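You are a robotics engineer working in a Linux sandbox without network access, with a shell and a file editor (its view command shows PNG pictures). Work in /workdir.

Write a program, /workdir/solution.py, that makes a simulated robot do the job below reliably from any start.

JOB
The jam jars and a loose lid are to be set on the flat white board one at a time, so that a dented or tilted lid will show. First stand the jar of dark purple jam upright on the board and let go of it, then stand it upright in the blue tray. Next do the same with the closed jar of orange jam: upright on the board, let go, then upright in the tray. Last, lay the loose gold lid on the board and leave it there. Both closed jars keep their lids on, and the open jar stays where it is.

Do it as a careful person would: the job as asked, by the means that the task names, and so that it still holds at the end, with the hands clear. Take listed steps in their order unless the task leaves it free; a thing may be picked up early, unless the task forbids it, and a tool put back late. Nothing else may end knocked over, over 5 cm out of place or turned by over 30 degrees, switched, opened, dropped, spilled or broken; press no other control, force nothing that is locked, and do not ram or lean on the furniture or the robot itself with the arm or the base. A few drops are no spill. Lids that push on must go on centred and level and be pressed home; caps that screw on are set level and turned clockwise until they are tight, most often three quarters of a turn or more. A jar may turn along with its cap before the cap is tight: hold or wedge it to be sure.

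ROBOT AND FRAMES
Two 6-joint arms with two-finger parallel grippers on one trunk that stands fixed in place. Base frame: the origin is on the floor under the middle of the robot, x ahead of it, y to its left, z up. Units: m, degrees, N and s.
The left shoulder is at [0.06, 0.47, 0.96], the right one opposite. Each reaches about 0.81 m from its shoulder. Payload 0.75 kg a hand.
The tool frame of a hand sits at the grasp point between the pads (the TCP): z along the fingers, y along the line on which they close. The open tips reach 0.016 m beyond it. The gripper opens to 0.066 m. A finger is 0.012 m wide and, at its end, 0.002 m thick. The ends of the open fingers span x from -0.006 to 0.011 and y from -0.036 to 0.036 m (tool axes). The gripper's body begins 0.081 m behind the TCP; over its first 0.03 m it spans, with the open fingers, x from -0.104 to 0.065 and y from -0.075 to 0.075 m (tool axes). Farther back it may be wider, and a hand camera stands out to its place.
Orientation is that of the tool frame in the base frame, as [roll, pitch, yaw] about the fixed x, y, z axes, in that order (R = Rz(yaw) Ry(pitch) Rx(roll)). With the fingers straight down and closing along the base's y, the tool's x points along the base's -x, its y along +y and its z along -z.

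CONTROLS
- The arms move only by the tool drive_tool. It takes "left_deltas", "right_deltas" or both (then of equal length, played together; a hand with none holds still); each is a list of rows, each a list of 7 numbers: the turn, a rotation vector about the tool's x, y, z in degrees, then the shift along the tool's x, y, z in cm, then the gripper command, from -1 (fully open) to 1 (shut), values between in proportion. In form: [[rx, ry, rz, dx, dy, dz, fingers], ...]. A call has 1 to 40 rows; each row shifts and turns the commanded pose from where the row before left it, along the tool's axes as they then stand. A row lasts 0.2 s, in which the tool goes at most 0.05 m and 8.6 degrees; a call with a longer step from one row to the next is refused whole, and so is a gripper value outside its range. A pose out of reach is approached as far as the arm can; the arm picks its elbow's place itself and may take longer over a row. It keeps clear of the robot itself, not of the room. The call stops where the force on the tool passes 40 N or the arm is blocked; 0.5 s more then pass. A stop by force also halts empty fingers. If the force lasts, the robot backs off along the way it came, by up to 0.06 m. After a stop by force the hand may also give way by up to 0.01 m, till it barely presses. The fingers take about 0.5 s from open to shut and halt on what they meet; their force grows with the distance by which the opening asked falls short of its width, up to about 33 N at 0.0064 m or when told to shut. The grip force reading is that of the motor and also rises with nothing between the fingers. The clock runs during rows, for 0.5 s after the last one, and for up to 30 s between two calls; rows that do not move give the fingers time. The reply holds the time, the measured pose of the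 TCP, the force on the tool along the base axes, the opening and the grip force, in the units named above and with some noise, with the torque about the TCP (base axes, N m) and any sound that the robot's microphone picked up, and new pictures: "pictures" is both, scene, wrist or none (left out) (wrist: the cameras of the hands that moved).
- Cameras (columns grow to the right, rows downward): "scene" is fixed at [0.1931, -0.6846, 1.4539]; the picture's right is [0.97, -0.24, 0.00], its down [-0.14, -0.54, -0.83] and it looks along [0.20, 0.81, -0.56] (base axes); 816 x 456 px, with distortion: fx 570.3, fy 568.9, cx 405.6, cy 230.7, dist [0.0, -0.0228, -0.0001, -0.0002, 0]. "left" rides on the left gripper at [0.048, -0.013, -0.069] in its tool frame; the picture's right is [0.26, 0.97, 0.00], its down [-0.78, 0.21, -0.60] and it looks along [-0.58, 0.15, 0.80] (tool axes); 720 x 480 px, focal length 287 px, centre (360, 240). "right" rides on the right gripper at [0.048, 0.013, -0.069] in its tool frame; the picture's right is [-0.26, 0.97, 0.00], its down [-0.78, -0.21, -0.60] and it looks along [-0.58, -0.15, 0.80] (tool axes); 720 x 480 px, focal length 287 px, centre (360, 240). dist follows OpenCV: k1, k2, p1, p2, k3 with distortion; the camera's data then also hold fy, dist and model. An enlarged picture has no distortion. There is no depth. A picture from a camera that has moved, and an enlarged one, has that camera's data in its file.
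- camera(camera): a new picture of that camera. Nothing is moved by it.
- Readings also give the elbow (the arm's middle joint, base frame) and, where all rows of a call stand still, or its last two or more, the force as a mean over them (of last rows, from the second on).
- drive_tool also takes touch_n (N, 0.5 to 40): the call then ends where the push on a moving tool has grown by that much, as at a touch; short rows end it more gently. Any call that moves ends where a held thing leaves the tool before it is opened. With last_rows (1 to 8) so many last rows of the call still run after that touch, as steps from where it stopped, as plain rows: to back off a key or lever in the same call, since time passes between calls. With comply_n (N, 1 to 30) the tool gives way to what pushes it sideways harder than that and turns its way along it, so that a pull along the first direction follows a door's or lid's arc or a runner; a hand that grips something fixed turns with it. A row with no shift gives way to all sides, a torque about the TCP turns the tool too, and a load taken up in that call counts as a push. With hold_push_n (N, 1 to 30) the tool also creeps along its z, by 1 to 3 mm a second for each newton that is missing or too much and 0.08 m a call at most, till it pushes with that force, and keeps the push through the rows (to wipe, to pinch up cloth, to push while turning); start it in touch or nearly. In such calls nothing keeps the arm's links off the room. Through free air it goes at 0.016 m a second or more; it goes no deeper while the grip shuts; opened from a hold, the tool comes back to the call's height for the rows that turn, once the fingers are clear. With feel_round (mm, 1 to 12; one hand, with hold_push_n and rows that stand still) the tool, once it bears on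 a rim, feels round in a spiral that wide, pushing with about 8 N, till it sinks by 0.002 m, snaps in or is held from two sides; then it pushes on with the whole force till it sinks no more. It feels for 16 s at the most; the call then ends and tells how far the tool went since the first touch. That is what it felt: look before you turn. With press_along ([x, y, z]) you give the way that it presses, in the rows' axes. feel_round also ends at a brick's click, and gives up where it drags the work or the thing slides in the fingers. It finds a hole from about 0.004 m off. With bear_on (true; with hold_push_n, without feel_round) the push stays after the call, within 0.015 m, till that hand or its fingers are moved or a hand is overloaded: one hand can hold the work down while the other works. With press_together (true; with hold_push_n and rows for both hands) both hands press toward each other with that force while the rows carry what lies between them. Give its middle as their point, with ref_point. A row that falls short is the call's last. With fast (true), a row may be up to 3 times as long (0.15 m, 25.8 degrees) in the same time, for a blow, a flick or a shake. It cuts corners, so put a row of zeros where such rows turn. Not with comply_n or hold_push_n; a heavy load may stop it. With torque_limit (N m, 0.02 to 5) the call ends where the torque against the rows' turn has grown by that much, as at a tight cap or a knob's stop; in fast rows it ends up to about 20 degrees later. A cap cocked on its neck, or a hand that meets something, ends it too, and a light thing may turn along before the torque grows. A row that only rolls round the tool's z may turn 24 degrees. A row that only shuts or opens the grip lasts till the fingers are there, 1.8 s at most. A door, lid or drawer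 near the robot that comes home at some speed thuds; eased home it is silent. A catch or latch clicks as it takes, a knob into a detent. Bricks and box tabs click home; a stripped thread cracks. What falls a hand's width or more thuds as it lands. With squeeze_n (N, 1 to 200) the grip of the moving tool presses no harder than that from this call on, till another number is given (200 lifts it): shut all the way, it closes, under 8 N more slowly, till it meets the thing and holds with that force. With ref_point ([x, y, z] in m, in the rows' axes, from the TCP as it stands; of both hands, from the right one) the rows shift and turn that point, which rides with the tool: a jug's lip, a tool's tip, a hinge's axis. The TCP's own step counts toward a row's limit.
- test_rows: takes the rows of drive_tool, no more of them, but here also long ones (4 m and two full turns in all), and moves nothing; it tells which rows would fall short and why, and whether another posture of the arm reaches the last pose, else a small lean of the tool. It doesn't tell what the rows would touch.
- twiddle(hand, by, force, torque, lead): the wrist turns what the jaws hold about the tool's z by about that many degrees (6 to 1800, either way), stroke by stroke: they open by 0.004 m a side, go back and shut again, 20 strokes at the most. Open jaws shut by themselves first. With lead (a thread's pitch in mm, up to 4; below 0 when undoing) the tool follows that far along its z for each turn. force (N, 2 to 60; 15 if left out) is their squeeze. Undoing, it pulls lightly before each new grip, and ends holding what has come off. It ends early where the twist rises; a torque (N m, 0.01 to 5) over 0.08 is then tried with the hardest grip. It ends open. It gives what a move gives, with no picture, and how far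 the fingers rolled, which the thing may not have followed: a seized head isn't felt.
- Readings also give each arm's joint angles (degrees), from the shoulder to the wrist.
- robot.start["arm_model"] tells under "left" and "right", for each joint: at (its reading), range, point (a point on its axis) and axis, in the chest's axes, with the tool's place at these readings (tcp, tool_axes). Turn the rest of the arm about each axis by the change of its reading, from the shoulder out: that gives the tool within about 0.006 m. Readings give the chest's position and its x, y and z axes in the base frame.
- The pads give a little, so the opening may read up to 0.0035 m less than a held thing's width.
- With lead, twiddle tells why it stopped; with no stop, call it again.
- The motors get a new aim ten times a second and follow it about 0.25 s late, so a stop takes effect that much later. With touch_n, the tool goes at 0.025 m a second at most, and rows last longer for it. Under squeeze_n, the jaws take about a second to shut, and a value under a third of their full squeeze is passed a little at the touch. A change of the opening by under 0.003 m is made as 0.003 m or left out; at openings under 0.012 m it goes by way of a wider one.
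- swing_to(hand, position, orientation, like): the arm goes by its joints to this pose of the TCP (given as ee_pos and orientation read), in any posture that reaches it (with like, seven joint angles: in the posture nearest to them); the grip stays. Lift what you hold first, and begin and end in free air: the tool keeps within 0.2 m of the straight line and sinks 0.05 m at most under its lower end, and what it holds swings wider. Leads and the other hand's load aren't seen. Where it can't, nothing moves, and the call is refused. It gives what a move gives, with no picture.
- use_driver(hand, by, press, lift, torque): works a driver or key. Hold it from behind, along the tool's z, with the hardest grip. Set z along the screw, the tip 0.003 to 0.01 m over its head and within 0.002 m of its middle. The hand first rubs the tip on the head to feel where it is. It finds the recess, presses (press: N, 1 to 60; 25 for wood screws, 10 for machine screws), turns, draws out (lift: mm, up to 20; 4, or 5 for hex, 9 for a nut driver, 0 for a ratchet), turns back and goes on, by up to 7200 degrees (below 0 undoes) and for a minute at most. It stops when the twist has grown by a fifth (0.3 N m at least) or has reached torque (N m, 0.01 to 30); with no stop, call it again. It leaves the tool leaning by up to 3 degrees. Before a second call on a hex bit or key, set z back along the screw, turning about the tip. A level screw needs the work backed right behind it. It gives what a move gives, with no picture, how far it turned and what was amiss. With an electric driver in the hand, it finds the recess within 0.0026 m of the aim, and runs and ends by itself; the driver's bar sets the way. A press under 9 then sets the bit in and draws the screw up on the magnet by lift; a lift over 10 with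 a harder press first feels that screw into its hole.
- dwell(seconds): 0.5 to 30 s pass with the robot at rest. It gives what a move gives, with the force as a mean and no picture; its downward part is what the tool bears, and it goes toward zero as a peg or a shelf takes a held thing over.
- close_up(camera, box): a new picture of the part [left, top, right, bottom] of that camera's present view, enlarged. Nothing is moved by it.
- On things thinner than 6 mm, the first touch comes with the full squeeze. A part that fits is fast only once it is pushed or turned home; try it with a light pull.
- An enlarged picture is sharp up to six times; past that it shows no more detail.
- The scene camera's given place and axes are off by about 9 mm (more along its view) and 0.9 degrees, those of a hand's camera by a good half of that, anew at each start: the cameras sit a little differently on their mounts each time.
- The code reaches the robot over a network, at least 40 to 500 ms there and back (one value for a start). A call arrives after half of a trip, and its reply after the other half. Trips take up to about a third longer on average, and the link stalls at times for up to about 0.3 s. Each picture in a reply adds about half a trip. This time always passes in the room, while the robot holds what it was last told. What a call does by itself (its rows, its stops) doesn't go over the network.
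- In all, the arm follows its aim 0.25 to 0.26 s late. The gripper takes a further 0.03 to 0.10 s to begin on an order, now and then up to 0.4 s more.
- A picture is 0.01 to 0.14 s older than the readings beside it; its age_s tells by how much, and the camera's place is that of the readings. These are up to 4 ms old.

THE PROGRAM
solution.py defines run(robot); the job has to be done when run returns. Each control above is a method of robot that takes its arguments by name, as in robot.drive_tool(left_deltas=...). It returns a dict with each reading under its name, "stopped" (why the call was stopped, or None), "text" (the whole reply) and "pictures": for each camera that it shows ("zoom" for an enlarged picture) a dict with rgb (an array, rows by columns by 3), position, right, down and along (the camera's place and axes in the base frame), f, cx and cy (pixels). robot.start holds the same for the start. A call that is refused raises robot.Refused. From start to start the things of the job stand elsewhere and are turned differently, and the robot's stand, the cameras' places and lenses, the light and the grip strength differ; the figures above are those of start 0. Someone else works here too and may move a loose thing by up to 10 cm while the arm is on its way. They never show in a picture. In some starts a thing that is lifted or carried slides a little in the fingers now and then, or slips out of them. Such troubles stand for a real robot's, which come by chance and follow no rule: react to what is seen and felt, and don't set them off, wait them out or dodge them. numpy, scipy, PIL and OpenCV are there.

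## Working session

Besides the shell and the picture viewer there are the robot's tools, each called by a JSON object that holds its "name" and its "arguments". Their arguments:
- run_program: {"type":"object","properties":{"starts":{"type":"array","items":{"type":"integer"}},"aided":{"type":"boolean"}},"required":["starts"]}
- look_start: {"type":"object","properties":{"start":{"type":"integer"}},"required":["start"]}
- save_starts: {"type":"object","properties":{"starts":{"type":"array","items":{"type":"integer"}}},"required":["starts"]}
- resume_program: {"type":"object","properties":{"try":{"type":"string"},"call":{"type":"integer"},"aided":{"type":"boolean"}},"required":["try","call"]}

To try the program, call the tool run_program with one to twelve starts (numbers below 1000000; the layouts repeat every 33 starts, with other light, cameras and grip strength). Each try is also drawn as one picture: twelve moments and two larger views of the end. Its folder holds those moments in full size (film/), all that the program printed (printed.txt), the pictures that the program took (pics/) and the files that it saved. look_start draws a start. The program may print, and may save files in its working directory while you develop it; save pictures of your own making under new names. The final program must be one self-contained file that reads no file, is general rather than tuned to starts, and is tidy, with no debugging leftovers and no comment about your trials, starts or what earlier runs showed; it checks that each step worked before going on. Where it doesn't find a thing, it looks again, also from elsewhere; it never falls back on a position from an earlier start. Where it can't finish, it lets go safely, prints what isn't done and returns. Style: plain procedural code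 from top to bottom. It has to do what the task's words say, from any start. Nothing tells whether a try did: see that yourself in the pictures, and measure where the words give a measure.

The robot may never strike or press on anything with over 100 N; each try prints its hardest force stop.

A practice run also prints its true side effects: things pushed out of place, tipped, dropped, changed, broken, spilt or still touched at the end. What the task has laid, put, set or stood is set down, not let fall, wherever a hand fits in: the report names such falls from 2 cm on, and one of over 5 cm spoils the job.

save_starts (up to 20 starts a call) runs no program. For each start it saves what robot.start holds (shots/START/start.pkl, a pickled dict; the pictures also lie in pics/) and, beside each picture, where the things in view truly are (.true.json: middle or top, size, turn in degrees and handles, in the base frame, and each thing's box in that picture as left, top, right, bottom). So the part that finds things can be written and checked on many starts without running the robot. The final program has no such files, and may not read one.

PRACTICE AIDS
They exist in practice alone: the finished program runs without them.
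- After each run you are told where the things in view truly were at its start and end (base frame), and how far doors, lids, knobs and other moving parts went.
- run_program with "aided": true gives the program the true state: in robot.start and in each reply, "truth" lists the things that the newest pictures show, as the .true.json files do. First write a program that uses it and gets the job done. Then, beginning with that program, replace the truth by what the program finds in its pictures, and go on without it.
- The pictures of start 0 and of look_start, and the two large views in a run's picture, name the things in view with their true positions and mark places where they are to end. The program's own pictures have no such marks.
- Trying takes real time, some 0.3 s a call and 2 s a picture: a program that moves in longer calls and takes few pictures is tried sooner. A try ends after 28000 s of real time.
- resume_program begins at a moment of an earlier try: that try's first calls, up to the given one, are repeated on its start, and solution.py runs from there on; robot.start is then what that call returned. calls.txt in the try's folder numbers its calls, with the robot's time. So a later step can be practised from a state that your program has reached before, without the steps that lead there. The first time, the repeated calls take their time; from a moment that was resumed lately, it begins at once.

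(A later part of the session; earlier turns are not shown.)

```bash
cd /workdir && cat dev/vision.py
```

```text
import cv2
import numpy as np
from scipy.ndimage import map_coordinates, maximum_filter1d
from scipy.optimize import least_squares
from scipy.spatial.transform import Rotation

COUNTER_Z = 0.839
LID_RADIUS, LID_HEIGHT = 0.0305, 0.014
JAR_RADIUS, JAR_LID_Z = 0.036, 0.100
BOARD_SIZE = np.array([0.144, 0.083, 0.016])
TRAY_SIZE = np.array([0.200, 0.260, 0.040])
FINGER_TIP = np.array([[13.8, 45.4, -8.8], [9.1, 33.4, 16.2], [-1.0, 33.1, 15.6], [-9.9, 35.5, -9.4]]) / 1000
OPEN_GAP = 0.066
UP = np.array([0.0, 0.0, 1.0])


def turn(vector):
    return Rotation.from_rotvec(vector).as_matrix()


def tool_pose(reading, hand):
    axes = Rotation.from_euler("xyz", reading[hand + "_orientation"], degrees=True).as_matrix()
    return np.array(reading[hand + "_ee_pos"], float), axes


def make_view(picture, reading, hand, mount):
    rgb = picture["rgb"].astype(np.float32)
    sample = rgb[: rgb.shape[0] // 2 : 3, ::3].reshape(-1, 3)
    pale = sample[(sample.max(1) < 250) & (sample.min(1) > 0.5 * sample.max(1))]
    if len(pale) < 50:
        pale = sample
    white = np.median(pale[pale.sum(1) >= np.percentile(pale.sum(1), 60)], axis=0) + 1
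    tcp, tool = tool_pose(reading, hand)
    u, _, vt = np.linalg.svd(np.array([picture["right"], picture["down"], picture["along"]], float))
    return {"colour": rgb / white, "position": np.array(picture["position"]) + tool @ mount, "axes": u @ vt,
            "f": picture["f"], "centre": np.array([picture["cx"], picture["cy"]]),
            "tcp": tcp, "tool": tool, "gap": reading[hand + "_finger_gap"]}


def project(view, points):
    local = (points - view["position"]) @ view["axes"].T
    return view["f"] * local[..., :2] / np.maximum(local[..., 2:], 0.005) + view["centre"]


def rays(view, pixels):
    flat = (np.asarray(pixels, float) - view["centre"]) / view["f"]
    return np.concatenate([flat, np.ones(flat.shape[:-1] + (1,))], axis=-1) @ view["axes"]


def on_level(view, pixels, z):
    direction = rays(view, pixels)
    return view["position"] + direction * (z - view["position"][2]) / np.minimum(direction[..., 2:], -0.02)


def sample(image, pixels):
    return map_coordinates(image, [pixels[..., 1] - 0.5, pixels[..., 0] - 0.5], order=1, mode="nearest")


def finger_outlines(view):
    """Pixels of both fingertips' outlines: along one edge, across the end and back along the other edge."""
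    tip = FINGER_TIP + [0, (view["gap"] - OPEN_GAP) / 2, 0]
    return [project(view, view["tcp"] + (tip * [1, side, 1]) @ view["tool"].T) for side in (-1, 1)]


def free_pixels(view, margin=4):
    """Where the picture shows the room, and not the fingers or its own border."""
    free = np.zeros(view["colour"].shape[:2], np.uint8)
    free[2:-2, 2:-2] = 1
    for a2, a, b, b2 in finger_outlines(view):
        outline = np.int32([a + 12 * (a2 - a), a, b, b + 12 * (b2 - b)])
        cv2.fillPoly(free, [outline], 0)
        cv2.polylines(free, [outline], True, 0, 2 * margin)
    return free


def colour_masks(view):
    smooth = cv2.GaussianBlur(view["colour"], (0, 0), 0.9)
    r, g, b = smooth[..., 0], smooth[..., 1], smooth[..., 2]
    hue = np.degrees(np.arctan2(np.sqrt(3) * (g - b), 2 * r - g - b))
    value = smooth.max(2)
    saturation = (value - smooth.min(2)) / (value + 0.04)
    free = free_pixels(view, 1) > 0
    masks = {"gold": (hue > 33) & (hue < 62) & (saturation > 0.33),
             "orange": (hue > 5) & (hue <= 33) & (saturation > 0.42),
             "blue": (hue > -160) & (hue < -125) & (saturation > 0.35),
             "purple": (hue > -125) & (hue < -20) & (saturation > 0.12) & (value < 0.6)}
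    return {name: (mask & free).astype(np.uint8) for name, mask in masks.items()}


def edge_samples(corners, counts):
    """Points along a polyline, and their unit normals that point away from its middle."""
    points, normals = [], []
    for a, b, count in zip(corners[:-1], corners[1:], counts):
        normal = np.array([b[1] - a[1], a[0] - b[0]]) / (np.linalg.norm(b - a) + 1e-9)
        normal *= np.sign(normal @ ((a + b) / 2 - corners.mean(0)))
        points.append(a + np.linspace(0.12, 0.88, count)[:, None] * (b - a))
        normals.append(np.tile(normal, (count, 1)))
    return np.concatenate(points), np.concatenate(normals)


def calibrate_mount(views):
    """Shift of a camera on its mount (tool axes), from where its own fingertips show; and the share of them seen."""
    view = views[0]
    bright = np.max([v["colour"].mean(2) for v in views], axis=0)
    bright = cv2.GaussianBlur(bright, (0, 0), 1.0)

    def outline(shift):
        shifted = dict(view, position=view["position"] + view["tool"] @ shift)
        parts = [edge_samples(corners, (12, 12, 12)) for corners in finger_outlines(shifted)]
        return np.concatenate([p[0] for p in parts]), np.concatenate([p[1] for p in parts])

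    grid = np.mgrid[-48:49:2, -48:49:2].reshape(2, -1).T[:, None]
    logarithm = np.log(cv2.GaussianBlur(bright, (0, 0), 1.5) + 0.05)
    best = (-np.inf, None, None)
    for depth in np.arange(-0.014, 0.0141, 0.002):
        shift = depth * view["tool"].T @ view["axes"][2]
        points, normals = outline(shift)
        step = sample(logarithm, points + grid + 3 * normals) - sample(logarithm, points + grid - 3 * normals)
        score = np.clip(step, -0.5, 0.8).mean(1)
        if score.max() > best[0]:
            best = (score.max(), shift, points + grid[score.argmax()])
    shift = least_squares(lambda s: (outline(s)[0] - best[2]).ravel(), best[1], x_scale=1e-3).x
    for reach in (5, 3, 2):
        points, normals = outline(shift)
        offsets = np.arange(-reach, reach + 0.1, 0.25)
        line = points[:, None] + offsets[:, None] * normals[:, None]
        rise = sample(bright, line + normals[:, None] / 2) - sample(bright, line - normals[:, None] / 2)
        weight = np.maximum(rise - 0.6 * rise.max(1, keepdims=True), 0) + 1e-9
        found = points + normals * ((weight @ offsets) / weight.sum(1))[:, None]
        clear = rise.max(1) > 0.03
        fit = least_squares(lambda s: np.r_[clear * np.sum((outline(s)[0] - found) * normals, 1), s], shift,
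                            x_scale=1e-3, loss="cauchy", f_scale=0.7)
        shift = fit.x
    return shift, np.mean(clear & (np.abs(fit.fun[:-3]) < 1.5))


def ring(radius, z, count=40):
    angle = np.arange(count) * 2 * np.pi / count
    return np.stack([radius * np.cos(angle), radius * np.sin(angle), np.full(count, z)], 1)


def rectangle(size, z, radius=0.0):
    """Corners of a level rectangle about the origin, in order round it; with a radius they are rounded."""
    signs = np.array([[1, 1], [-1, 1], [-1, -1], [1, -1]])
    corners = signs * (np.asarray(size[:2]) / 2 - radius)
    if radius:
        corners = (corners[:, None] + ring(radius, 0, 12)[:, :2]).reshape(-1, 2)
    return np.c_[corners, np.full(len(corners), z)]


LID_SHAPE = np.r_[ring(0.0294, -0.007), ring(0.0294, 0.0063), ring(0.0287, 0.007)]
TRAY_SHAPE = np.r_[rectangle(TRAY_SIZE, TRAY_SIZE[2], 0.012), rectangle(TRAY_SIZE - 0.008, 0.0, 0.012)]


def beyond_outline(pixels, shape_pixels):
    """How far pixels lie outside the convex outline of a projected shape (below 0: inside)."""
    hull = shape_pixels[cv2.convexHull(shape_pixels.astype(np.float32), returnPoints=False)[:, 0]]
    side = np.roll(hull, -1, 0) - hull
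    normal = np.c_[side[:, 1], -side[:, 0]] / (np.linalg.norm(side, axis=1, keepdims=True) + 1e-9)
    return (pixels @ normal.T - np.sum(normal * hull, 1)).max(1)


def blob_outlines(view, mask, least_area, trim=3):
    """For each patch of a mask: its area and those points of its border that no finger hides."""
    mask = cv2.morphologyEx(mask, cv2.MORPH_OPEN, cv2.getStructuringElement(cv2.MORPH_ELLIPSE, (trim, trim)))
    free = free_pixels(view)
    for contour in cv2.findContours(mask, cv2.RETR_EXTERNAL, cv2.CHAIN_APPROX_NONE)[0]:
        border = contour[:, 0]
        border = border[free[border[:, 1], border[:, 0]] > 0]
        if cv2.contourArea(contour) >= least_area and len(border) >= 20:
            yield contour[:, 0] + 0.5, border[:: 1 + len(border) // 150] + 0.5


def fit_lid(view, border, start, tilt_freedom=0.05):
    """Middle and axis of a lid whose outline runs through these pixels, and the share of them that it explains."""
    def misfit(x):
        shape = project(view, LID_SHAPE @ turn([x[3], x[4], 0]).T + x[:3])
        return np.r_[beyond_outline(border, shape) + 0.8, x[3:] / tilt_freedom]

    size = np.ptp(border, axis=0).max()
    x = np.r_[start, 0, 0]
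    for softness in (size / 15, 0.7 + size / 300):
        fit = least_squares(misfit, x, x_scale=[1e-3] * 3 + [0.03] * 2, loss="cauchy", f_scale=softness, max_nfev=25)
        x = fit.x
    good = np.abs(fit.fun[:-2]) < 1.3 + size / 100
    offsets = border[good] - project(view, x[:3])
    sectors = np.unique((np.arctan2(offsets[:, 1], offsets[:, 0]) * 12 / np.pi) // 1)
    return {"centre": x[:3], "axis": turn([x[3], x[4], 0]) @ UP, "fit": good.mean(), "seen": len(sectors) / 24}


def filled(view, points):
    mask = np.zeros(view["colour"].shape[:2], np.uint8)
    hull = cv2.convexHull(np.clip(project(view, points), -3000, 3000).astype(np.float32))
    cv2.fillConvexPoly(mask, np.int32(hull), 1)
    return (mask & free_pixels(view)) > 0


def jam_colour(view, masks, lid_centre):
    """Which jam shows in the jar under a lid, if any."""
    body = np.r_[ring(JAR_RADIUS - 0.003, -JAR_LID_Z + 0.005), ring(JAR_RADIUS - 0.003, -0.02)] + lid_centre
    region = filled(view, body) & ~filled(view, LID_SHAPE * 1.08 + lid_centre)
    if region.sum() < 60:
        return None
    orange, purple = masks["orange"][region].mean(), masks["purple"][region].mean()
    if orange > 0.15 and orange > 2 * purple:
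        return "orange"
    return "purple" if purple > 0.06 and purple > 2 * orange else None


def find_lids(view):
    """All gold lids in a view; 'kind' is purple or orange for a lid on a jar, loose for a low one, else None."""
    masks = colour_masks(view)
    lids = []
    for contour, border in blob_outlines(view, masks["gold"], 250, trim=5):
        hull = cv2.convexHull(contour.astype(np.float32))
        directions = rays(view, hull[:, 0])
        directions /= np.linalg.norm(directions, axis=1, keepdims=True)
        cosines = directions @ directions.T
        a, b = np.unravel_index(cosines.argmin(), cosines.shape)
        middle = rays(view, (contour.min(0) + contour.max(0)) / 2)
        distance = 0.031 / np.sin(np.arccos(cosines[a, b]) / 2)
        start = view["position"] + middle / np.linalg.norm(middle) * distance
        if not COUNTER_Z - 0.2 < start[2] < COUNTER_Z + 0.3 or distance > 0.8:
            continue
        lid = fit_lid(view, border, start)
        region = filled(view, LID_SHAPE + lid["centre"])
        height = lid["centre"][2] - COUNTER_Z
        if lid["fit"] < (0.55 if distance < 0.16 else 0.72) or lid["seen"] < 0.55 or not -0.04 < height < 0.25 or masks["gold"][region].mean() < 0.5:
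            continue
        lid["kind"] = "loose" if height < 0.055 else jam_colour(view, masks, lid["centre"])
        lids.append(lid)
    return lids


def placed(shape, pose):
    """Points of a shape that stands on the counter at (x, y, heading), raised by pose[3] and tipped by pose[4:]."""
    tip = turn([pose[4], pose[5], 0]) if len(pose) > 3 else np.eye(3)
    rise = pose[3] if len(pose) > 3 else 0
    return shape @ (tip @ turn(UP * pose[2])).T + [pose[0], pose[1], COUNTER_Z + rise]


def find_tray(view, slack):
    """Pose of the blue tray; slack says how far (m) the counter may lie off where the view expects it."""
    patches = list(blob_outlines(view, colour_masks(view)["blue"], 400))
    patches = [(c, b) for c, b in patches if 0.25 < on_level(view, c.mean(0), COUNTER_Z + 0.02)[0] < 1.0
               and abs(on_level(view, c.mean(0), COUNTER_Z + 0.02)[1]) < 0.6]
    if not patches:
        return None
    contour, border = (np.concatenate(part) for part in zip(*patches))
    border = border[beyond_outline(border, contour) > -2.5]
    if len(border) < 30:
        return None
    floor = on_level(view, contour, COUNTER_Z + 0.02)[:, :2]
    middle, _, angle = cv2.minAreaRect(floor.astype(np.float32))

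    def misfit(pose):
        outside = beyond_outline(border, project(view, placed(TRAY_SHAPE, pose))) + 0.5
        return np.r_[np.where(outside > 0, 2 * outside, outside), np.array(pose[3:]) * [3, 0.8, 0.8] / slack]

    fits = []
    for heading in np.radians(angle + np.array([0, 90])):
        pose = np.r_[middle, heading, 0, 0, 0]
        for softness in (8, 1):
            fit = least_squares(misfit, pose, x_scale=[1e-3, 1e-3, 0.01, 1e-3, 0.01, 0.01], loss="cauchy",
                                f_scale=softness, max_nfev=25)
            pose = fit.x
        fits.append(fit)
    fit = min(fits, key=lambda f: f.cost)
    good = np.abs(fit.fun[:-3]) < 2.5
    inward = (on_level(view, border[good], COUNTER_Z + 0.02) - [*fit.x[:2], 0]) @ turn(UP * fit.x[2])
    sides = [np.sum((sign * inward[:, k] > TRAY_SIZE[k] / 2 - 0.035) & (np.abs(inward[:, 1 - k]) < TRAY_SIZE[1 - k] / 2 - 0.03))
             for k in (0, 1) for sign in (-1, 1)]
    if good.mean() < 0.65 or sorted(sides)[1] < 4:
        return None
    return {"pose": fit.x, "points": placed(rectangle(TRAY_SIZE, TRAY_SIZE[2]), fit.x), "whole": min(sides) >= 4}


def shade_and_cover(view):
    """Log brightness, where the view shows pale surfaces, and the picture's grain."""
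    shade = np.log(view["colour"] + 0.03).mean(2)
    masks = colour_masks(view)
    dark = cv2.GaussianBlur(view["colour"].max(2), (0, 0), 1) < 0.3
    things = (dark | (masks["gold"] + masks["orange"] + masks["blue"] > 0)).astype(np.uint8)
    things = cv2.dilate(cv2.morphologyEx(things, cv2.MORPH_OPEN, np.ones((13, 13), np.uint8)), np.ones((5, 5), np.uint8))
    pale = free_pixels(view) * (1 - things)
    detail = cv2.GaussianBlur(shade, (0, 0), 1) - cv2.GaussianBlur(shade, (0, 0), 2.5)
    return shade, pale.astype(np.float32), np.percentile(np.abs(detail[pale > 0]), 50) if pale.any() else 1.0


def board_candidates(view, shade, pale, grain, middle, half_width):
    """Poses at which a top view of the counter best shows the four edges of the board round a plain inside."""
    cell = 0.0015
    size = int(2 * (half_width + 0.09) / cell)
    half = np.round(BOARD_SIZE[:2] / 2 / cell).astype(int)
    taps = np.arange(-8, 9)
    kernel = sum(sign * taps * np.exp(-taps ** 2 / (2 * s * s)) / s ** 3 for sign, s in ((1, 1.0), (-1, 2.5))) * 0.9
    intrinsic = np.array([[view["f"], 0, view["centre"][0] - 0.5], [0, view["f"], view["centre"][1] - 0.5], [0, 0, 1]])
    found = []
    for heading in np.radians(np.arange(0, 180, 3)):
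        axes = turn(UP * heading)
        origin = np.r_[middle, COUNTER_Z + BOARD_SIZE[2]] - (axes[:, 0] + axes[:, 1]) * cell * size / 2
        to_picture = intrinsic @ view["axes"] @ np.c_[axes[:, :2] * cell, origin - view["position"]]
        top, shown = (cv2.warpPerspective(image, to_picture, (size, size), flags=cv2.WARP_INVERSE_MAP | cv2.INTER_LINEAR)
                      for image in (shade, pale))
        shown = cv2.erode(shown, np.ones((5, 5), np.uint8))
        sides, clutter = [], 0
        for k in (0, 1):
            order = slice(None, None, 1 - 2 * k)
            step = cv2.sepFilter2D(top, -1, *(kernel, np.ones(13) / 13)[order]) ** 2
            edge = step / (step + (1.2 * grain + 0.002) ** 2)
            clutter = clutter + cv2.blur(edge * shown + 0.35 * (1 - shown), tuple(int(n) for n in 2 * half - 14))
            line = cv2.blur(edge * shown + 0.4 * (1 - shown), (1, int(2 * half[1 - k] - 10))[order])
            line = cv2.dilate(line, np.ones((1, 5)[order], np.uint8))
            sides += [np.roll(line, sign * half[k], 1 - k) for sign in (-1, 1)]
        score = np.mean(sides, 0) + 0.5 * np.min(sides, 0) - 0.8 * clutter
        score = score[60:-60, 60:-60]
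        row, column = np.unravel_index(score.argmax(), score.shape)
        found.append((score.max(), *(origin + axes @ [column + 60, row + 60, 0] * cell)[:2], heading))
    chosen = []
    for _, x, y, heading in sorted(found, reverse=True):
        if all(np.hypot(x - c[0], y - c[1]) > 0.012 or abs(np.sin(heading - c[2])) > 0.2 for c in chosen):
            chosen.append(np.array([x, y, heading, 0, 0, 0]))
    return chosen[:3]


def fit_board(view, shade, pale, grain, pose, slack):
    """Fits the board's top face to the first edges met on the way out from its inside; gives each side's support."""
    along = np.linspace(0.06, 0.94, 60).reshape(5, 12, 1)

    def edges(x, z):
        corners = placed(rectangle(BOARD_SIZE, z), x)
        return project(view, corners[:, None, None] + along * (np.roll(corners, -1, 0) - corners)[:, None, None])

    for reach in (0.010, 0.005, 0.004):
        points = edges(pose, BOARD_SIZE[2])
        side = points[:, -1, -1] - points[:, 0, 0]
        normals = np.c_[side[:, 1], -side[:, 0]] / np.linalg.norm(side, axis=1, keepdims=True)
        normals *= np.sign(np.sum(normals * (points.mean((1, 2)) - points.mean((0, 1, 2))), 1, keepdims=True))
        span = max(3.0, reach * view["f"] / np.linalg.norm(view["position"] - [*pose[:2], COUNTER_Z]))
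        offsets = np.arange(-span - 4, span + 4.1, 0.5)
        lines = points[:, :, :, None] + offsets[:, None] * normals[:, None, None, None]
        profile = sample(cv2.GaussianBlur(shade, (0, 0), 0.7), lines).mean(2)
        step = np.abs((profile[..., 10:-6] - profile[..., 6:-10]) - (profile[..., 16:] - profile[..., :-16]) / 4)
        shown = sample(pale, lines[:, :, :, 4 : len(offsets) // 2 + 2]).min((2, 3)) > 0.5
        peak = step >= maximum_filter1d(step, 7, axis=2)
        peak &= (step > 2.2 * grain + 0.003) & (step > 0.12 * step.max(2, keepdims=True))
        peak[..., [0, -1]] = False
        used = peak.any(2) & shown
        found = points.mean(2) + offsets[8:-8][peak.argmax(2)][..., None] * normals[:, None]

        def misfit(x):
            top, bottom = (np.sum((found - edges(x, z).mean(2)) * normals[:, None], 2) for z in (BOARD_SIZE[2], 0))
            at_bottom = (bottom < top) & (np.abs(bottom) + 1 < np.abs(top))
            return np.r_[(np.where(at_bottom, np.hypot(bottom, 0.7), top) * used).ravel(), x[3:] * [0.7, 0.2, 0.2] / slack]

        fit = least_squares(misfit, pose, x_scale=[1e-3, 1e-3, 0.01, 1e-3, 0.01, 0.01], loss="cauchy", f_scale=0.7, max_nfev=25)
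        pose = fit.x
    good = (used & (np.abs(fit.fun[:20].reshape(4, 5)) < 1.2)).sum(1)
    face = filled(view, placed(rectangle(BOARD_SIZE - 0.008, BOARD_SIZE[2]), pose))
    face = (cv2.erode(face.astype(np.uint8), np.ones((7, 7), np.uint8)) * pale) > 0
    if face.sum() < 700 or abs(pose[3]) > 0.03 or np.abs(pose[4:]).max() > 0.14:
        return None
    detail = cv2.GaussianBlur(shade, (0, 0), 1) - cv2.GaussianBlur(shade, (0, 0), 2.5)
    marked = np.mean(np.abs(detail[face]) > 5 * grain + 0.006)
    if good.sum() < 11 or good.sum() < 0.7 * shown.sum() or np.sort(good)[1] < 2 or marked > 0.04:
        return None
    return {"pose": pose, "points": placed(rectangle(BOARD_SIZE, BOARD_SIZE[2]), pose), "whole": good.min() >= 2,
            "score": good.sum() - 0.5 * shown.sum() - 30 * marked, "good": good, "shown": (shown.sum(1), marked)}


def find_board(view, slack, middle=(0.42, 0.05), half_width=0.25):
    """Pose of the white board, looked for round a place."""
    images = shade_and_cover(view)
    fits = [fit_board(view, *images, pose, slack) for pose in board_candidates(view, *images, middle, half_width)]
    return max((fit for fit in fits if fit), key=lambda fit: fit["score"], default=None)


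def find_open_jar(view, closed_jars):
    """Middle of the mouth of a jar of orange jam that is none of the closed ones."""
    mask = colour_masks(view)["orange"] * (view["colour"][..., 0] > 2.2 * view["colour"][..., 2])
    for centre in closed_jars:
        mask[filled(view, np.r_[ring(0.046, -JAR_LID_Z), ring(0.046, 0.007)] + centre)] = 0
    mask = cv2.morphologyEx(cv2.morphologyEx(mask, cv2.MORPH_OPEN, np.ones((3, 3))), cv2.MORPH_CLOSE, np.ones((11, 11)))
    jam = np.r_[ring(0.033, 0.003), ring(0.033, 0.072), ring(0.026, 0.086)]
    best = None
    for contour, _ in blob_outlines(view, mask, 300):
        corners = cv2.convexHull(contour.astype(np.float32))[:, 0]

        def misfit(place):
            outside = beyond_outline(corners, project(view, placed(jam, [*place, 0])))
            return np.where(outside > 0, outside, 0.3 * outside)

        place = least_squares(misfit, on_level(view, contour.mean(0), COUNTER_Z + 0.045)[:2], x_scale=1e-3, max_nfev=20).x
        region = filled(view, placed(jam, [*place, 0]))
        whole = cv2.contourArea(cv2.convexHull(project(view, placed(jam, [*place, 0])).astype(np.float32)))
        share = mask[region].sum() / whole
        if in_work_area(place) and share > 0.4 and cv2.contourArea(corners) < 1.25 * whole and (not best or share > best[0]):
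            best = (share, np.r_[place, COUNTER_Z + JAR_LID_Z])


def in_work_area(place):
    return 0.2 < place[0] < 0.85 and abs(place[1]) < 0.5
```

```bash
cd /workdir && cat dev/act.py
```

```text
HANDS = ("left", "right")
OTHER = {"left": "right", "right": "left"}
SIDE = {"left": 1, "right": -1}
SHOULDER = {"left": np.array([0.06, 0.47, 0.96]), "right": np.array([0.06, -0.47, 0.96])}
HAND_LENGTH, EASY_STRETCH, MOST_STRETCH = 0.2, 0.555, 0.592
TRAVEL_Z = 1.04
TRAY_FLOOR = 0.004
HEIGHT = {"purple": JAR_LID_Z, "orange": JAR_LID_Z, "loose": 0.0075}
JARS = ("purple", "orange", "open")


class Trouble(Exception):
    """A step did not work out."""


def hand_pose(state, hand):
    tcp, tool = tool_pose(state["reading"], hand)
    return tcp + state["shift"][hand], tool @ state["twist"][hand]


def hand_axes(heading, tilt):
    """Fingers leaning from straight down by tilt toward a heading (radians), and closing across it."""
    return turn(UP * heading) @ turn([0, -tilt, 0]) @ np.diag([-1.0, 1.0, -1.0])


def bearing(hand, point):
    return np.arctan2(point[1] - SHOULDER[hand][1], point[0] - SHOULDER[hand][0])


def level(heading):
    return np.array([np.cos(heading), np.sin(heading), 0.0])


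def stretch(hand, tcp, axes):
    return np.linalg.norm(tcp - HAND_LENGTH * axes[:, 2] - SHOULDER[hand])


def drive(state, hand, rows, **options):
    rows = [[float(value) for value in row] + [state["grip"][hand]] for row in rows]
    reply = state["robot"].drive_tool(**{hand + "_deltas": rows}, **options)
    state["reading"] = {**state["reading"], **reply}
    return reply["stopped"]


def step_toward(state, hand, tcp, axes, pace):
    """One call that commands the whole way from the measured pose to the wanted one, starting and ending softly."""
    now, tool = tool_pose(state["reading"], hand)
    way = tcp - state["shift"][hand] - now
    swing = Rotation.from_matrix(tool.T @ axes @ state["twist"][hand].T).as_rotvec()
    count = min(38, int(max(np.linalg.norm(way) / pace, np.linalg.norm(swing) / np.radians(7))) + 1)
    shares = np.r_[0.5, np.ones(count - 1), 0.5] / count if count > 1 else np.ones(1)
    rows = []
    for share in shares:
        rows.append([*np.degrees(swing * share), *(100 * share * tool.T @ way)])
        tool = tool @ turn(swing * share)
    return drive(state, hand, rows)


def move(state, hand, tcp, axes, within=0.004, pace=0.04, calls=4):
    """Goes to a pose and corrects for the lag of the soft joints."""
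    for _ in range(calls):
        stopped = step_toward(state, hand, tcp, axes, pace)
        if stopped:
            raise Trouble(f"the {hand} hand was stopped: {stopped}")
        now, tool = hand_pose(state, hand)
        if np.linalg.norm(now - tcp) < within and Rotation.from_matrix(tool.T @ axes).magnitude() < 0.025:
            return
    if np.linalg.norm(now - tcp) > 0.025:
        raise Trouble(f"the {hand} hand did not get where it should")


def travel(state, hand, tcp, axes, within=0.01):
    """Takes an empty hand to a pose by way of the free air above the jars."""
    now, tool = hand_pose(state, hand)
    if np.linalg.norm(now - tcp) < within and Rotation.from_matrix(tool.T @ axes).magnitude() < 0.04:
        return
    if now[2] < TRAVEL_Z - 0.02:
        move(state, hand, in_reach(hand, np.r_[now[:2], TRAVEL_Z], tool), tool, within=0.02)
    if tcp[2] < TRAVEL_Z - 0.02:
        move(state, hand, in_reach(hand, np.r_[tcp[:2], TRAVEL_Z], axes), axes, within=0.02)
    move(state, hand, tcp, axes, within)


def in_reach(hand, tcp, axes):
    """The pose's place, drawn in toward the shoulder where the arm would be too straight."""
    for _ in range(60):
        if stretch(hand, tcp, axes) <= MOST_STRETCH - 0.01:
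            break
        tcp = tcp - 0.005 * level(bearing(hand, tcp))
    return tcp


def set_grip(state, hand, grip, squeeze=200):
    state["grip"][hand] = grip
    drive(state, hand, np.zeros((2, 6)), squeeze_n=squeeze)


def view_of(state, hand, picture, reading):
    """A hand camera's picture, with its pose corrected by what is known of that hand's errors."""
    view = make_view(picture, reading, hand, state["mount"][hand])
    twist = view["tool"] @ state["twist"][hand] @ view["tool"].T
    tcp = view["tcp"] + state["shift"][hand]
    return dict(view, tcp=tcp, tool=twist @ view["tool"], axes=view["axes"] @ twist.T,
                position=tcp + twist @ (view["position"] - view["tcp"]))


def photograph(state, hand):
    drive(state, hand, np.zeros((1, 6)))
    return state["robot"].camera(camera=hand)["pictures"][hand], state["reading"]


def look(state, hand):
    return view_of(state, hand, *photograph(state, hand))


def lookout(hand, point, variant=0):
    """A pose on the hand's own side, clear of the other hand's work, from which a point shows above the fingers."""
    aside, height, closer = ((0, 1.16, 0), (0.10, 1.13, 0.02), (-0.10, 1.18, 0), (0, 1.08, 0.05), (0.16, 1.2, -0.04))[variant]
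    heading = bearing(hand, point)
    distance = np.clip(np.linalg.norm(point[:2] - SHOULDER[hand][:2]) - 0.27, 0.27, 0.38) + closer
    tcp = np.r_[SHOULDER[hand][:2], height] + distance * level(heading) + aside * level(heading + SIDE[hand] * np.pi / 2)
    way = np.r_[point[:2], COUNTER_Z + 0.03] - tcp
    tilt = np.arctan2(np.linalg.norm(way[:2]) + 0.07, 0.02 - way[2]) - np.radians(11)
    return tcp, hand_axes(np.arctan2(way[1], way[0]), max(tilt, 0.0))


def overview(hand, variant=0):
    x, y, heading, tilt = ((0.27, 0.18, 0, 0), (0.27, 0.30, -10, 10), (0.30, 0.10, 15, 10), (0.24, 0.24, -35, 0))[variant]
    return np.array([x, y * SIDE[hand], 1.19]), hand_axes(np.radians(heading * SIDE[hand]), np.radians(tilt))


def sightings(state, view, slack):
    """The things that a view shows well: for each, its lid's middle or its four corners."""
    seen = {}
    for lid in find_lids(view):
        sight = lid["centre"] - view["position"]
        if lid["kind"] and lid["seen"] > 0.7 and sight[2] < -0.35 * np.linalg.norm(sight):
            seen[lid["kind"]] = lid["centre"][None]
    for name, found in (("board", find_board(view, slack)), ("tray", find_tray(view, slack))):
        if found and found["whole"]:
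            seen[name] = found["points"]
    return seen


def model_points(name, pose):
    size = {"board": BOARD_SIZE, "tray": TRAY_SIZE}.get(name)
    return placed(np.array([UP * HEIGHT[name]]) if size is None else rectangle(size, size[2]), pose)


def pose_from(points):
    side = points[0] - points[1 % len(points)]
    return np.r_[points.mean(0)[:2], np.arctan2(side[1], side[0])]


def adjust(records):
    """Finds the hands' errors (a twist and a shift each) and the things' poses with which all sightings agree."""
    names = sorted({name for _, _, seen in records for name in seen})
    poses = []
    for name in names:
        guesses = np.array([pose_from(seen[name]) for _, _, seen in records if name in seen])
        poses.append(guesses[np.linalg.norm(guesses[:, :2] - np.median(guesses[:, :2], 0), axis=1).argmin()])

    def misfit(x):
        parts = [x[:12] / np.tile([0.06, 0.06, 0.06, 0.005, 0.005, 0.02], 2)]
        for hand, view, seen in records:
            error = x[6 * HANDS.index(hand):][:6]
            twist = view["tool"] @ turn(error[:3]) @ view["tool"].T
            for name, points in seen.items():
                pose = x[12 + 3 * names.index(name):][:3]
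                expected = (model_points(name, pose) - view["tcp"] - error[3:]) @ twist + view["tcp"] - view["position"]
                if np.cos(pose_from(points)[2] - pose[2]) < 0:
                    expected = np.roll(expected, 2, axis=0)
                sight = points - view["position"]
                ranges, wanted = np.linalg.norm(sight, axis=1), np.linalg.norm(expected, axis=1)
                parts += [(sight / ranges[:, None] - expected / wanted[:, None]).ravel() / 0.008, (ranges / wanted - 1) / 0.05]
        return np.concatenate(parts)

    x = np.r_[np.zeros(12), np.ravel(poses)]
    for softness in (6, 1.5):
        x = least_squares(misfit, x, x_scale=0.01, loss="cauchy", f_scale=softness, max_nfev=20).x
    return x[:12].reshape(2, 6), dict(zip(names, x[12:].reshape(-1, 3)))


def survey(state):
    """Looks over the counter with both hands; calibrates their cameras and finds where everything stands."""
    robot, shots, records = state["robot"], [], []

    def shoot(hand, pose):
        travel(state, hand, *pose)
        shots.append((hand, *photograph(state, hand)))

    def study():
        for hand, picture, reading in shots[len(records):]:
            view = view_of(state, hand, picture, reading)
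            records.append((hand, view, sightings(state, view, 0.01)))

    def count(name, hand=None):
        return sum(name in seen for by, _, seen in records if hand in (None, by))

    def guess(name):
        return np.median([seen[name].mean(0) for _, _, seen in records if name in seen], axis=0)

    for hand in HANDS:
        pictures = [(robot.start["pictures"][hand], robot.start)]
        for variant in range(4):
            shoot(hand, overview(hand, variant))
            pictures.append(shots[-1][1:])
            mount, share = calibrate_mount([make_view(*picture, hand, np.zeros(3)) for picture in pictures])
            if share > 0.85 and variant > 0:
                break
        else:
            raise Trouble(f"the {hand} camera does not show its fingertips")
        state["mount"][hand] = mount
    study()
    for variant in (2, 3):
        for hand in HANDS:
            if not all(count(name) for name in ("board", *HEIGHT)):
                shoot(hand, overview(hand, variant))
                study()
                travel(state, hand, *overview(hand, 1))
    for name in ("tray", "board"):
        for hand in HANDS:
            for variant in range(5):
                place = guess(name) if count(name) else np.array([0.6 if name == "tray" else 0.4, 0.05, COUNTER_Z])
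                shoot(hand, lookout(hand, place, variant))
                study()
                if name in records[-1][2]:
                    break
        if not count(name):
            raise Trouble(f"the {name} was not found")
    errors, poses = adjust(records)
    for hand, error in zip(HANDS, errors):
        state["twist"][hand], state["shift"][hand] = turn(error[:3]), error[3:]
    for name, pose in poses.items():
        state["things"][name] = model_points(name, pose)[0] if name in HEIGHT else pose
    closed = [state["things"][name] for name in ("purple", "orange") if name in poses]
    places = [find_open_jar(view_of(state, *shot), closed) for shot in shots]
    places = [place for place in places if place is not None]
    if places:
        state["things"]["open"] = np.median(places, axis=0)


def support_height(state, place):
    """How high above the counter the surface at a place is."""
    if inside(state["things"]["board"], BOARD_SIZE, place) > 0:
        return BOARD_SIZE[2]
    return TRAY_FLOOR if inside(state["things"]["tray"], TRAY_SIZE, place) > 0 else 0.0


def inside(pose, size, points):
    """How far points lie inside a rectangle, seen from above (below 0: outside)."""
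    local = np.abs((np.asarray(points)[..., :2] - pose[:2]) @ turn(UP * pose[2])[:2, :2]) - size[:2] / 2
    return -np.linalg.norm(np.maximum(local, 0), axis=-1) - np.minimum(local.max(-1), 0)


def note_lids(state, view, but=None):
    """Brings the places of the lids up to date from a view; gives the names of those seen."""
    names = []
    for lid in find_lids(view):
        name, sight = lid["kind"], lid["centre"] - view["position"]
        if name in (None, but) or lid["seen"] < 0.7 or sight[2] > -0.3 * np.linalg.norm(sight):
            continue
        z = COUNTER_Z + support_height(state, lid["centre"]) + HEIGHT[name]
        if abs(lid["centre"][2] - z) > 0.012 + 0.05 * np.linalg.norm(sight):
            continue
        centre = view["position"] + sight * (z - view["position"][2]) / sight[2]
        if in_work_area(centre):
            names.append(name)
            if name not in state["things"] or np.linalg.norm(centre - state["things"][name]) > 0.01:
                state["things"][name] = centre
    return names


def search(state, name):
    """Looks for a lid where it was last seen, then from other places."""
    last = state["things"].get(name)
    hands = sorted(HANDS, key=lambda hand: 0 if last is None else np.linalg.norm(last - SHOULDER[hand]))
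    looks = [] if last is None else [(hand, lookout(hand, last, variant)) for variant in (0, 3, 1) for hand in hands]
    for hand, pose in looks + [(hand, overview(hand, variant)) for variant in range(4) for hand in hands]:
        travel(state, OTHER[hand], *overview(OTHER[hand], 1))
        travel(state, hand, *pose)
        if name in note_lids(state, look(state, hand)):
            return
    raise Trouble(f"the {name} lid was not found")


def goal_in_view(state, view, goal):
    """Checks the board or the tray against a view and notes a new pose if it was moved; False if it does not show."""
    pose = state["things"][goal]
    if goal == "board":
        found = fit_board(view, *shade_and_cover(view), np.r_[pose, 0, 0, 0], 0.004) or find_board(view, 0.004)
    else:
        blue = colour_masks(view)["blue"] > 0
        wide, narrow = (filled(view, placed(TRAY_SHAPE * [scale, scale, 1], pose)) for scale in (1.1, 0.9))
        bare = view["colour"].min(2) > 0.6
        if blue[narrow].mean() > 0.4 and blue[~wide].sum() < 0.03 * blue.sum() and bare[narrow].mean() < 0.1:
            return True
        found = find_tray(view, 0.004)
    if not found or not found["whole"]:
        return False
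    size = BOARD_SIZE if goal == "board" else TRAY_SIZE
    sight = found["points"] - view["position"]
    seen = pose_from(view["position"] + sight * (COUNTER_Z + size[2] - view["position"][2]) / sight[:, 2:])
    if np.linalg.norm(seen[:2] - pose[:2]) > 0.008 or abs(np.sin(seen[2] - pose[2])) > 0.1:
        state["things"][goal] = seen
    return True


def watch_goal(state, hand, goal, but=None):
    """Has the idle hand look at the board or the tray, from other places too if need be."""
    for variant in range(5):
        travel(state, hand, *lookout(hand, state["things"][goal], variant), within=0.02)
        view = look(state, hand)
        if goal_in_view(state, view, goal):
            note_lids(state, view, but)
            return True
    return False


def gripper_points():
    points = []
    for back in np.arange(0, 0.097, 0.012):
        for x in (max(-0.001 - 0.36 * back, -0.03), min(0.009 + 0.19 * back, 0.025)):
            points += [[x, side * y, 0.016 - back] for side in (-1, 1) for y in (0.033, min(0.036 + 0.5 * back, 0.075))]
    points += [[x, y, z] for x in np.linspace(-0.104, 0.065, 8) for y in np.linspace(-0.075, 0.075, 7) for z in (-0.081, -0.111)]
    points += [[x, y, -0.06] for x in (0.04, 0.06) for y in (-0.025, 0, 0.025)]
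    points += [[x, y, z] for x in (-0.05, 0.05) for y in (-0.05, 0, 0.05) for z in (-0.15, -0.19, -0.23)]
    return np.array(points)


GRIPPER = gripper_points()


def clearance(state, name, tcp, axes):
    """The least gap between the gripper and the things round it, apart from the one that it handles."""
    points = tcp + GRIPPER @ axes.T
    height = points[:, 2] - COUNTER_Z
    gaps = [height[GRIPPER[:, 2] < -0.05].min() - BOARD_SIZE[2],
            np.maximum(-inside(state["things"]["tray"], TRAY_SIZE, points), height - TRAY_SIZE[2]).min()]
    for jar in JARS:
        if jar != name and jar in state["things"]:
            offset = points - state["things"][jar]
            gaps.append(np.maximum(np.linalg.norm(offset[:, :2], axis=1) - JAR_RADIUS, offset[:, 2] - 0.007).min())
    return min(gaps)


def grip_point(name, tilt):
    """Where in the tool's frame a lid's middle is to be: the tips end just under a jar's lid, or just over the counter."""
    depth = 0.005 if name == "loose" else 0.013
    ahead = 0.003 if name == "loose" else 0.0
    return FINGER_TIP[1] * [1, 0, 1] + hand_axes(0, tilt).T @ [ahead, 0, depth]


def approach_stages(name):
    """Distance back and up from the grasp for each stop on the way in."""
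    return ((0.04, 0.07), (0.02, 0.022), (0.008, 0.007), (0, 0)) if name == "loose" else ((0.07, 0.06), (0.03, 0.016), (0.013, 0.005), (0, 0))


def stance(state, hand, name, centre, tilt, rise):
    """The cheapest heading for holding a lid at a place, and its cost; the hand also has to get in and out there."""
    best = (np.inf, None)
    for swerve in np.radians([0, 12, -12, 25, -25, 40, -40]):
        heading = bearing(hand, centre) + swerve
        axes = hand_axes(heading, tilt)
        tcp = centre - axes @ grip_point(name, tilt)
        reach = max(stretch(hand, tcp, axes), stretch(hand, tcp + UP * rise, axes))
        cost = 3 * abs(swerve) + (max(reach - EASY_STRETCH, 0) / 0.02) ** 2
        if reach > MOST_STRETCH or cost > best[0]:
            continue
        gap = min(clearance(state, name, tcp - back * level(heading) + up * UP, axes) for back, up in approach_stages(name))
        cost += (max(0.025 - gap, 0) / 0.01) ** 2
        if gap > 0.004 and cost < best[0]:
            best = (cost, heading)
    return best


def tray_spots(state, name):
    """Places for a jar in the tray. The first jar gets the farther of two that lie well apart and are easy to reach."""
    room = TRAY_SIZE[:2] / 2 - JAR_RADIUS - 0.024
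    grid = np.array([[x, y, 0] for x in np.linspace(-1, 1, 5) for y in np.linspace(-1, 1, 7)]) * [*room, 0]
    spots = placed(grid, state["things"]["tray"])[:, :2]
    distance = np.min([np.linalg.norm(spots - SHOULDER[hand][:2], axis=1) for hand in HANDS], axis=0)
    cost = (np.maximum(distance - 0.62, 0) / 0.04) ** 2 + 0.5 * np.max(np.abs(grid[:, :2]) / room, axis=1) ** 2
    there = [state["things"][jar][:2] for jar in JARS if jar != name and jar in state["things"]
             and inside(state["things"]["tray"], TRAY_SIZE, state["things"][jar]) > 0]
    apart = np.linalg.norm(spots[:, None] - (np.array(there) if there else spots), axis=2)
    crowding = np.where(apart < 0.092, np.inf, (np.maximum(0.125 - apart, 0) / 0.015) ** 2)
    if there:
        cost = cost + crowding.sum(1)
    else:
        way = np.linalg.norm(spots - state["things"]["board"][:2], axis=1)
        cost = cost + np.min(cost + crowding + 20 * np.maximum(way - way[:, None], 0), axis=1)
    return [(cost[k], spots[k]) for k in np.argsort(cost)[:6] if np.isfinite(cost[k])]


def goal_centres(state, name, goal):
    """Where the lid's middle may be once the thing stands on its goal, each with a cost."""
    if goal == "board":
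        return [(0.0, np.r_[state["things"]["board"][:2], COUNTER_Z + BOARD_SIZE[2] + HEIGHT[name]])]
    return [(cost, np.r_[spot, COUNTER_Z + TRAY_FLOOR + HEIGHT[name]]) for cost, spot in tray_spots(state, name)]


def plan_transfer(state, name, goal):
    """Chooses the hand and the tilt with which a thing can be both taken and set down."""
    best, centres = (np.inf, None), goal_centres(state, name, goal)
    for hand in HANDS:
        for tilt in np.radians(np.arange(20, 61, 5)):
            cost, heading = stance(state, hand, name, state["things"][name], tilt, 0.04)
            cost += ((np.degrees(tilt) - 28) / 12) ** 2
            if cost < best[0]:
                cost += min((extra + stance(state, hand, name, centre, tilt, 0.05)[0] for extra, centre in centres), default=np.inf)
                if cost < best[0]:
                    best = (cost, {"hand": hand, "tilt": tilt, "heading": heading})
    if best[1] is None:
        raise Trouble(f"no hand can take the {name} lid to the {goal}")
    return best[1]


def nearest_lid(view, place, within):
    lids = [lid for lid in find_lids(view) if np.linalg.norm(lid["centre"] - place) < within]
    return min(lids, key=lambda lid: np.linalg.norm(lid["centre"] - place), default=None)


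def back_away(state, hand, back=0.05, up=0.05):
    """Draws the open fingers off a lid the way they came."""
    tcp, axes = hand_pose(state, hand)
    behind = np.cross(UP, axes[:, 1])
    move(state, hand, tcp + 0.02 * behind + 0.02 * UP, axes, within=0.012, pace=0.01)
    move(state, hand, tcp + back * behind + up * UP, axes, within=0.012, pace=0.02)


def grasp(state, name, plan):
    """Closes in on a lid by the hand's own camera and shuts the fingers on it."""
    hand, axes = plan["hand"], hand_axes(plan["heading"], plan["tilt"])
    ahead, planned = level(plan["heading"]), state["things"][name]
    centre, stages = planned, approach_stages(name)
    for number, (back, up) in enumerate(stages):
        offset = up * UP - back * ahead - axes @ grip_point(name, plan["tilt"])
        across, along = ((0.012, 0.015), (0.0012, 0.004), (0.001, 0.003), (0.0015, 0.002))[number]
        for _ in range(6):
            if number == 0:
                travel(state, hand, centre + offset, axes)
            else:
                move(state, hand, centre + offset, axes, within=0.002, pace=0.012, calls=2)
            view = look(state, hand)
            lid = nearest_lid(view, centre, 0.03 if number == 0 else 0.015)
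            if lid is None or lid["kind"] not in (name, None) or np.linalg.norm(lid["centre"] - planned) > 0.035:
                raise Trouble(f"the {name} lid is not where it was")
            centre = lid["centre"]
            error = turn(-UP * plan["heading"]) @ (centre + offset - view["tcp"])
            if abs(error[1]) < across and abs(error[2]) < along and abs(error[0]) < 1.5 * along:
                break
        else:
            if abs(error[1]) > across + 0.001 or np.linalg.norm(error) > 2.5 * along:
                raise Trouble(f"the {hand} hand did not line up with the {name} lid")
    state["things"][name] = centre
    set_grip(state, hand, 1, 15 if name == "loose" else 200)
    if not holding(state, hand):
        raise Trouble(f"the fingers missed the {name} lid")


def holding(state, hand):
    return state["grip"][hand] > 0 and 0.052 < state["reading"][hand + "_finger_gap"] < 0.064


def lid_in_hand(state, hand, name, tilt):
    """Where the held lid's middle is in the tool's frame."""
    view = look(state, hand)
    lid = nearest_lid(view, view["tcp"] + view["tool"] @ grip_point(name, tilt), 0.025)
    if not holding(state, hand):
        raise Trouble(f"the {name} lid slipped out of the fingers")
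    return grip_point(name, tilt) if lid is None else (view["tool"].T @ (lid["centre"] - view["tcp"])) * [1, 0, 1]


def route(state, name, plan, start, end, end_heading):
    """Stops (place, heading) and the height for carrying a thing low, clear of the other things."""
    things, hand, tilt = state["things"], plan["hand"], plan["tilt"]
    across = np.cross(UP, end - start) / (np.linalg.norm((end - start)[:2]) + 1e-6)
    swerves = plan["heading"] - bearing(hand, start), end_heading - bearing(hand, end)
    best = (np.inf, None, None)
    for bulge in (0, 0.03, -0.03, 0.06, -0.06, 0.1, -0.1, 0.14, -0.14):
        shares = np.linspace(0, 1, 25)
        places = start + shares[:, None] * (end - start) + (bulge * np.sin(np.pi * shares))[:, None] * across
        headings = [bearing(hand, place) + swerve for place, swerve in zip(places, np.interp(shares, (0, 1), swerves))]
        if places[:, 0].min() < min(start[0], end[0]) - 0.01:
            continue
        over = [size[2] for goal, size in (("board", BOARD_SIZE), ("tray", TRAY_SIZE))
                if inside(things[goal], size, places).max() > -JAR_RADIUS - 0.015]
        beside = min((np.linalg.norm(places[:, :2] - things[jar][:2], axis=1).min()
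                      for jar in JARS if jar != name and jar in things), default=1) - 2 * JAR_RADIUS
        for height in (max(over, default=0) + 0.014, 0.07, 0.135):
            places[:, 2] = COUNTER_Z + height + HEIGHT[name]
            poses = [(place - hand_axes(heading, tilt) @ grip_point(name, tilt), hand_axes(heading, tilt))
                     for place, heading in zip(places[::2], headings[::2])]
            gap = min(1 if height > 0.13 else beside, *(clearance(state, name, *pose) for pose in poses))
            cost = 40 * height + 10 * abs(bulge) + (max(0.03 - gap, 0) / 0.012) ** 2
            if gap > 0.006 and cost < best[0] and max(stretch(hand, *pose) for pose in poses) < MOST_STRETCH + 0.004:
                best = (cost, places.copy(), headings)
    if best[1] is None:
        raise Trouble(f"there is no free way for the {name} lid")
    count = int(np.linalg.norm(np.diff(best[1], axis=0), axis=1).sum() / 0.04) + 1
    return [(best[1][k], best[2][k]) for k in np.linspace(0, 24, count + 1).round().astype(int)]


def carry(state, name, goal, plan):
    """Lifts the held thing and takes it over its goal, which the other hand checks on the way; gives the end pose."""
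    hand, tilt = plan["hand"], plan["tilt"]
    held = grip_point(name, tilt)
    for _ in range(4):
        pose = state["things"][goal]
        options = [(extra, centre, *stance(state, hand, name, centre, tilt, 0.05)) for extra, centre in goal_centres(state, name, goal)]
        _, end, cost, end_heading = min(options, key=lambda option: option[0] + option[2], default=(0, 0, np.inf, 0))
        if not np.isfinite(cost):
            raise Trouble(f"the {goal} cannot be reached with this grip")
        stops = route(state, name, plan, state["things"][name], end, end_heading)
        checked = False
        for number, (place, heading) in enumerate(stops):
            axes = hand_axes(heading, tilt)
            move(state, hand, place - axes @ held, axes, within=0.005, pace=0.015)
            state["things"][name], plan["heading"] = place, heading
            seen = lid_in_hand(state, hand, name, tilt)
            if np.linalg.norm(seen - held) > 0.003:
                move(state, hand, place - axes @ seen, axes, within=0.004, pace=0.015)
            held = seen
            if not checked and np.linalg.norm((place - end)[:2]) < 0.13:
                checked = watch_goal(state, OTHER[hand], goal, name)
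                if state["things"][goal] is not pose:
                    break
        else:
            return end - axes @ held, axes
    raise Trouble(f"the {goal} keeps moving")


def lower(state, hand, tcp, axes):
    """Lowers the held thing in small steps until it is borne; tcp is where the hand should then be."""
    move(state, hand, np.r_[tcp[:2], hand_pose(state, hand)[0][2]], axes, within=0.0015, pace=0.012, calls=3)
    stalls = 0
    for _ in range(40):
        before = hand_pose(state, hand)[0]
        gap = before[2] - tcp[2]
        sideways = np.clip(0.6 * (tcp - before)[:2], -0.002, 0.002) * (gap > 0.004)
        step = np.r_[sideways, -np.clip(gap - 0.004, 0.004, 0.01)]
        stopped = drive(state, hand, [[0, 0, 0, *(50 * tool_pose(state["reading"], hand)[1].T @ step)]] * 2)
        sunk = before[2] - hand_pose(state, hand)[0][2]
        stalls = stalls + 1 if sunk < 0.0015 else 0
        if stopped or not holding(state, hand) or stalls >= (3 if gap < 0.006 else 7):
            return


def let_go(state, hand):
    set_grip(state, hand, -1)
    back_away(state, hand)


def stands_on(state, hand, name, goal):
    """Checks by the hand that let go of it that a thing stands upright and well inside its goal."""
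    view = look(state, hand)
    lid = nearest_lid(view, state["things"][name], 0.04)
    if lid is None:
        return False
    state["things"][name] = lid["centre"]
    floor, size, margin = (BOARD_SIZE[2], BOARD_SIZE, 0.03) if goal == "board" else (TRAY_FLOOR, TRAY_SIZE, JAR_RADIUS)
    return (abs(lid["centre"][2] - COUNTER_Z - floor - HEIGHT[name]) < 0.009 and lid["axis"][2] > np.cos(0.14)
            and inside(state["things"][goal], size, lid["centre"]) > margin)


def recover(state, name):
    """After a mishap: sets down what is still held, opens the fingers and gets the hands clear."""
    for hand in HANDS:
        if holding(state, hand):
            tcp, axes = hand_pose(state, hand)
            lower(state, hand, np.r_[tcp[:2], COUNTER_Z + support_height(state, tcp) + HEIGHT[name]], axes)
        if state["grip"][hand] > 0:
            set_grip(state, hand, -1)
        if hand_pose(state, hand)[0][2] < TRAVEL_Z - 0.05:
            back_away(state, hand)


def transfer(state, name, goal):
    """Stands a thing on its goal and lets go of it; tries again when a step fails."""
    for attempt in range(7):
        try:
            if attempt or name not in state["things"]:
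                search(state, name)
            plan = plan_transfer(state, name, goal)
            hand = plan["hand"]
            watch_goal(state, OTHER[hand], goal)
            plan = plan_transfer(state, name, goal)
            if plan["hand"] != hand:
                hand = plan["hand"]
                watch_goal(state, OTHER[hand], goal)
            grasp(state, name, plan)
            tcp, axes = carry(state, name, goal, plan)
            lower(state, hand, tcp, axes)
            state["things"][name] = hand_pose(state, hand)[0] + axes @ grip_point(name, plan["tilt"])
            let_go(state, hand)
            if stands_on(state, hand, name, goal):
                return
            raise Trouble(f"the {name} lid is not where it belongs")
        except (Trouble, state["robot"].Refused) as trouble:
            print(f"Trying again: {trouble}")
            recover(state, name)
    raise Trouble(f"the {name} lid could not be brought to the {goal}")


def run(robot):
    state = {"robot": robot, "reading": robot.start, "things": {}, "grip": dict.fromkeys(HANDS, -1),
             "mount": dict.fromkeys(HANDS, np.zeros(3)), "shift": dict.fromkeys(HANDS, np.zeros(3)),
             "twist": dict.fromkeys(HANDS, np.eye(3))}
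    steps = [("purple", "board"), ("purple", "tray"), ("orange", "board"), ("orange", "tray"), ("loose", "board")]
    try:
        survey(state)
        while steps:
            transfer(state, *steps[0])
            steps.pop(0)
        print("Done.")
    except (Trouble, robot.Refused) as trouble:
        print(f"Stopped: {trouble}. Not done: {steps}")
    for hand in HANDS:
        travel(state, hand, *overview(hand, 1))
```

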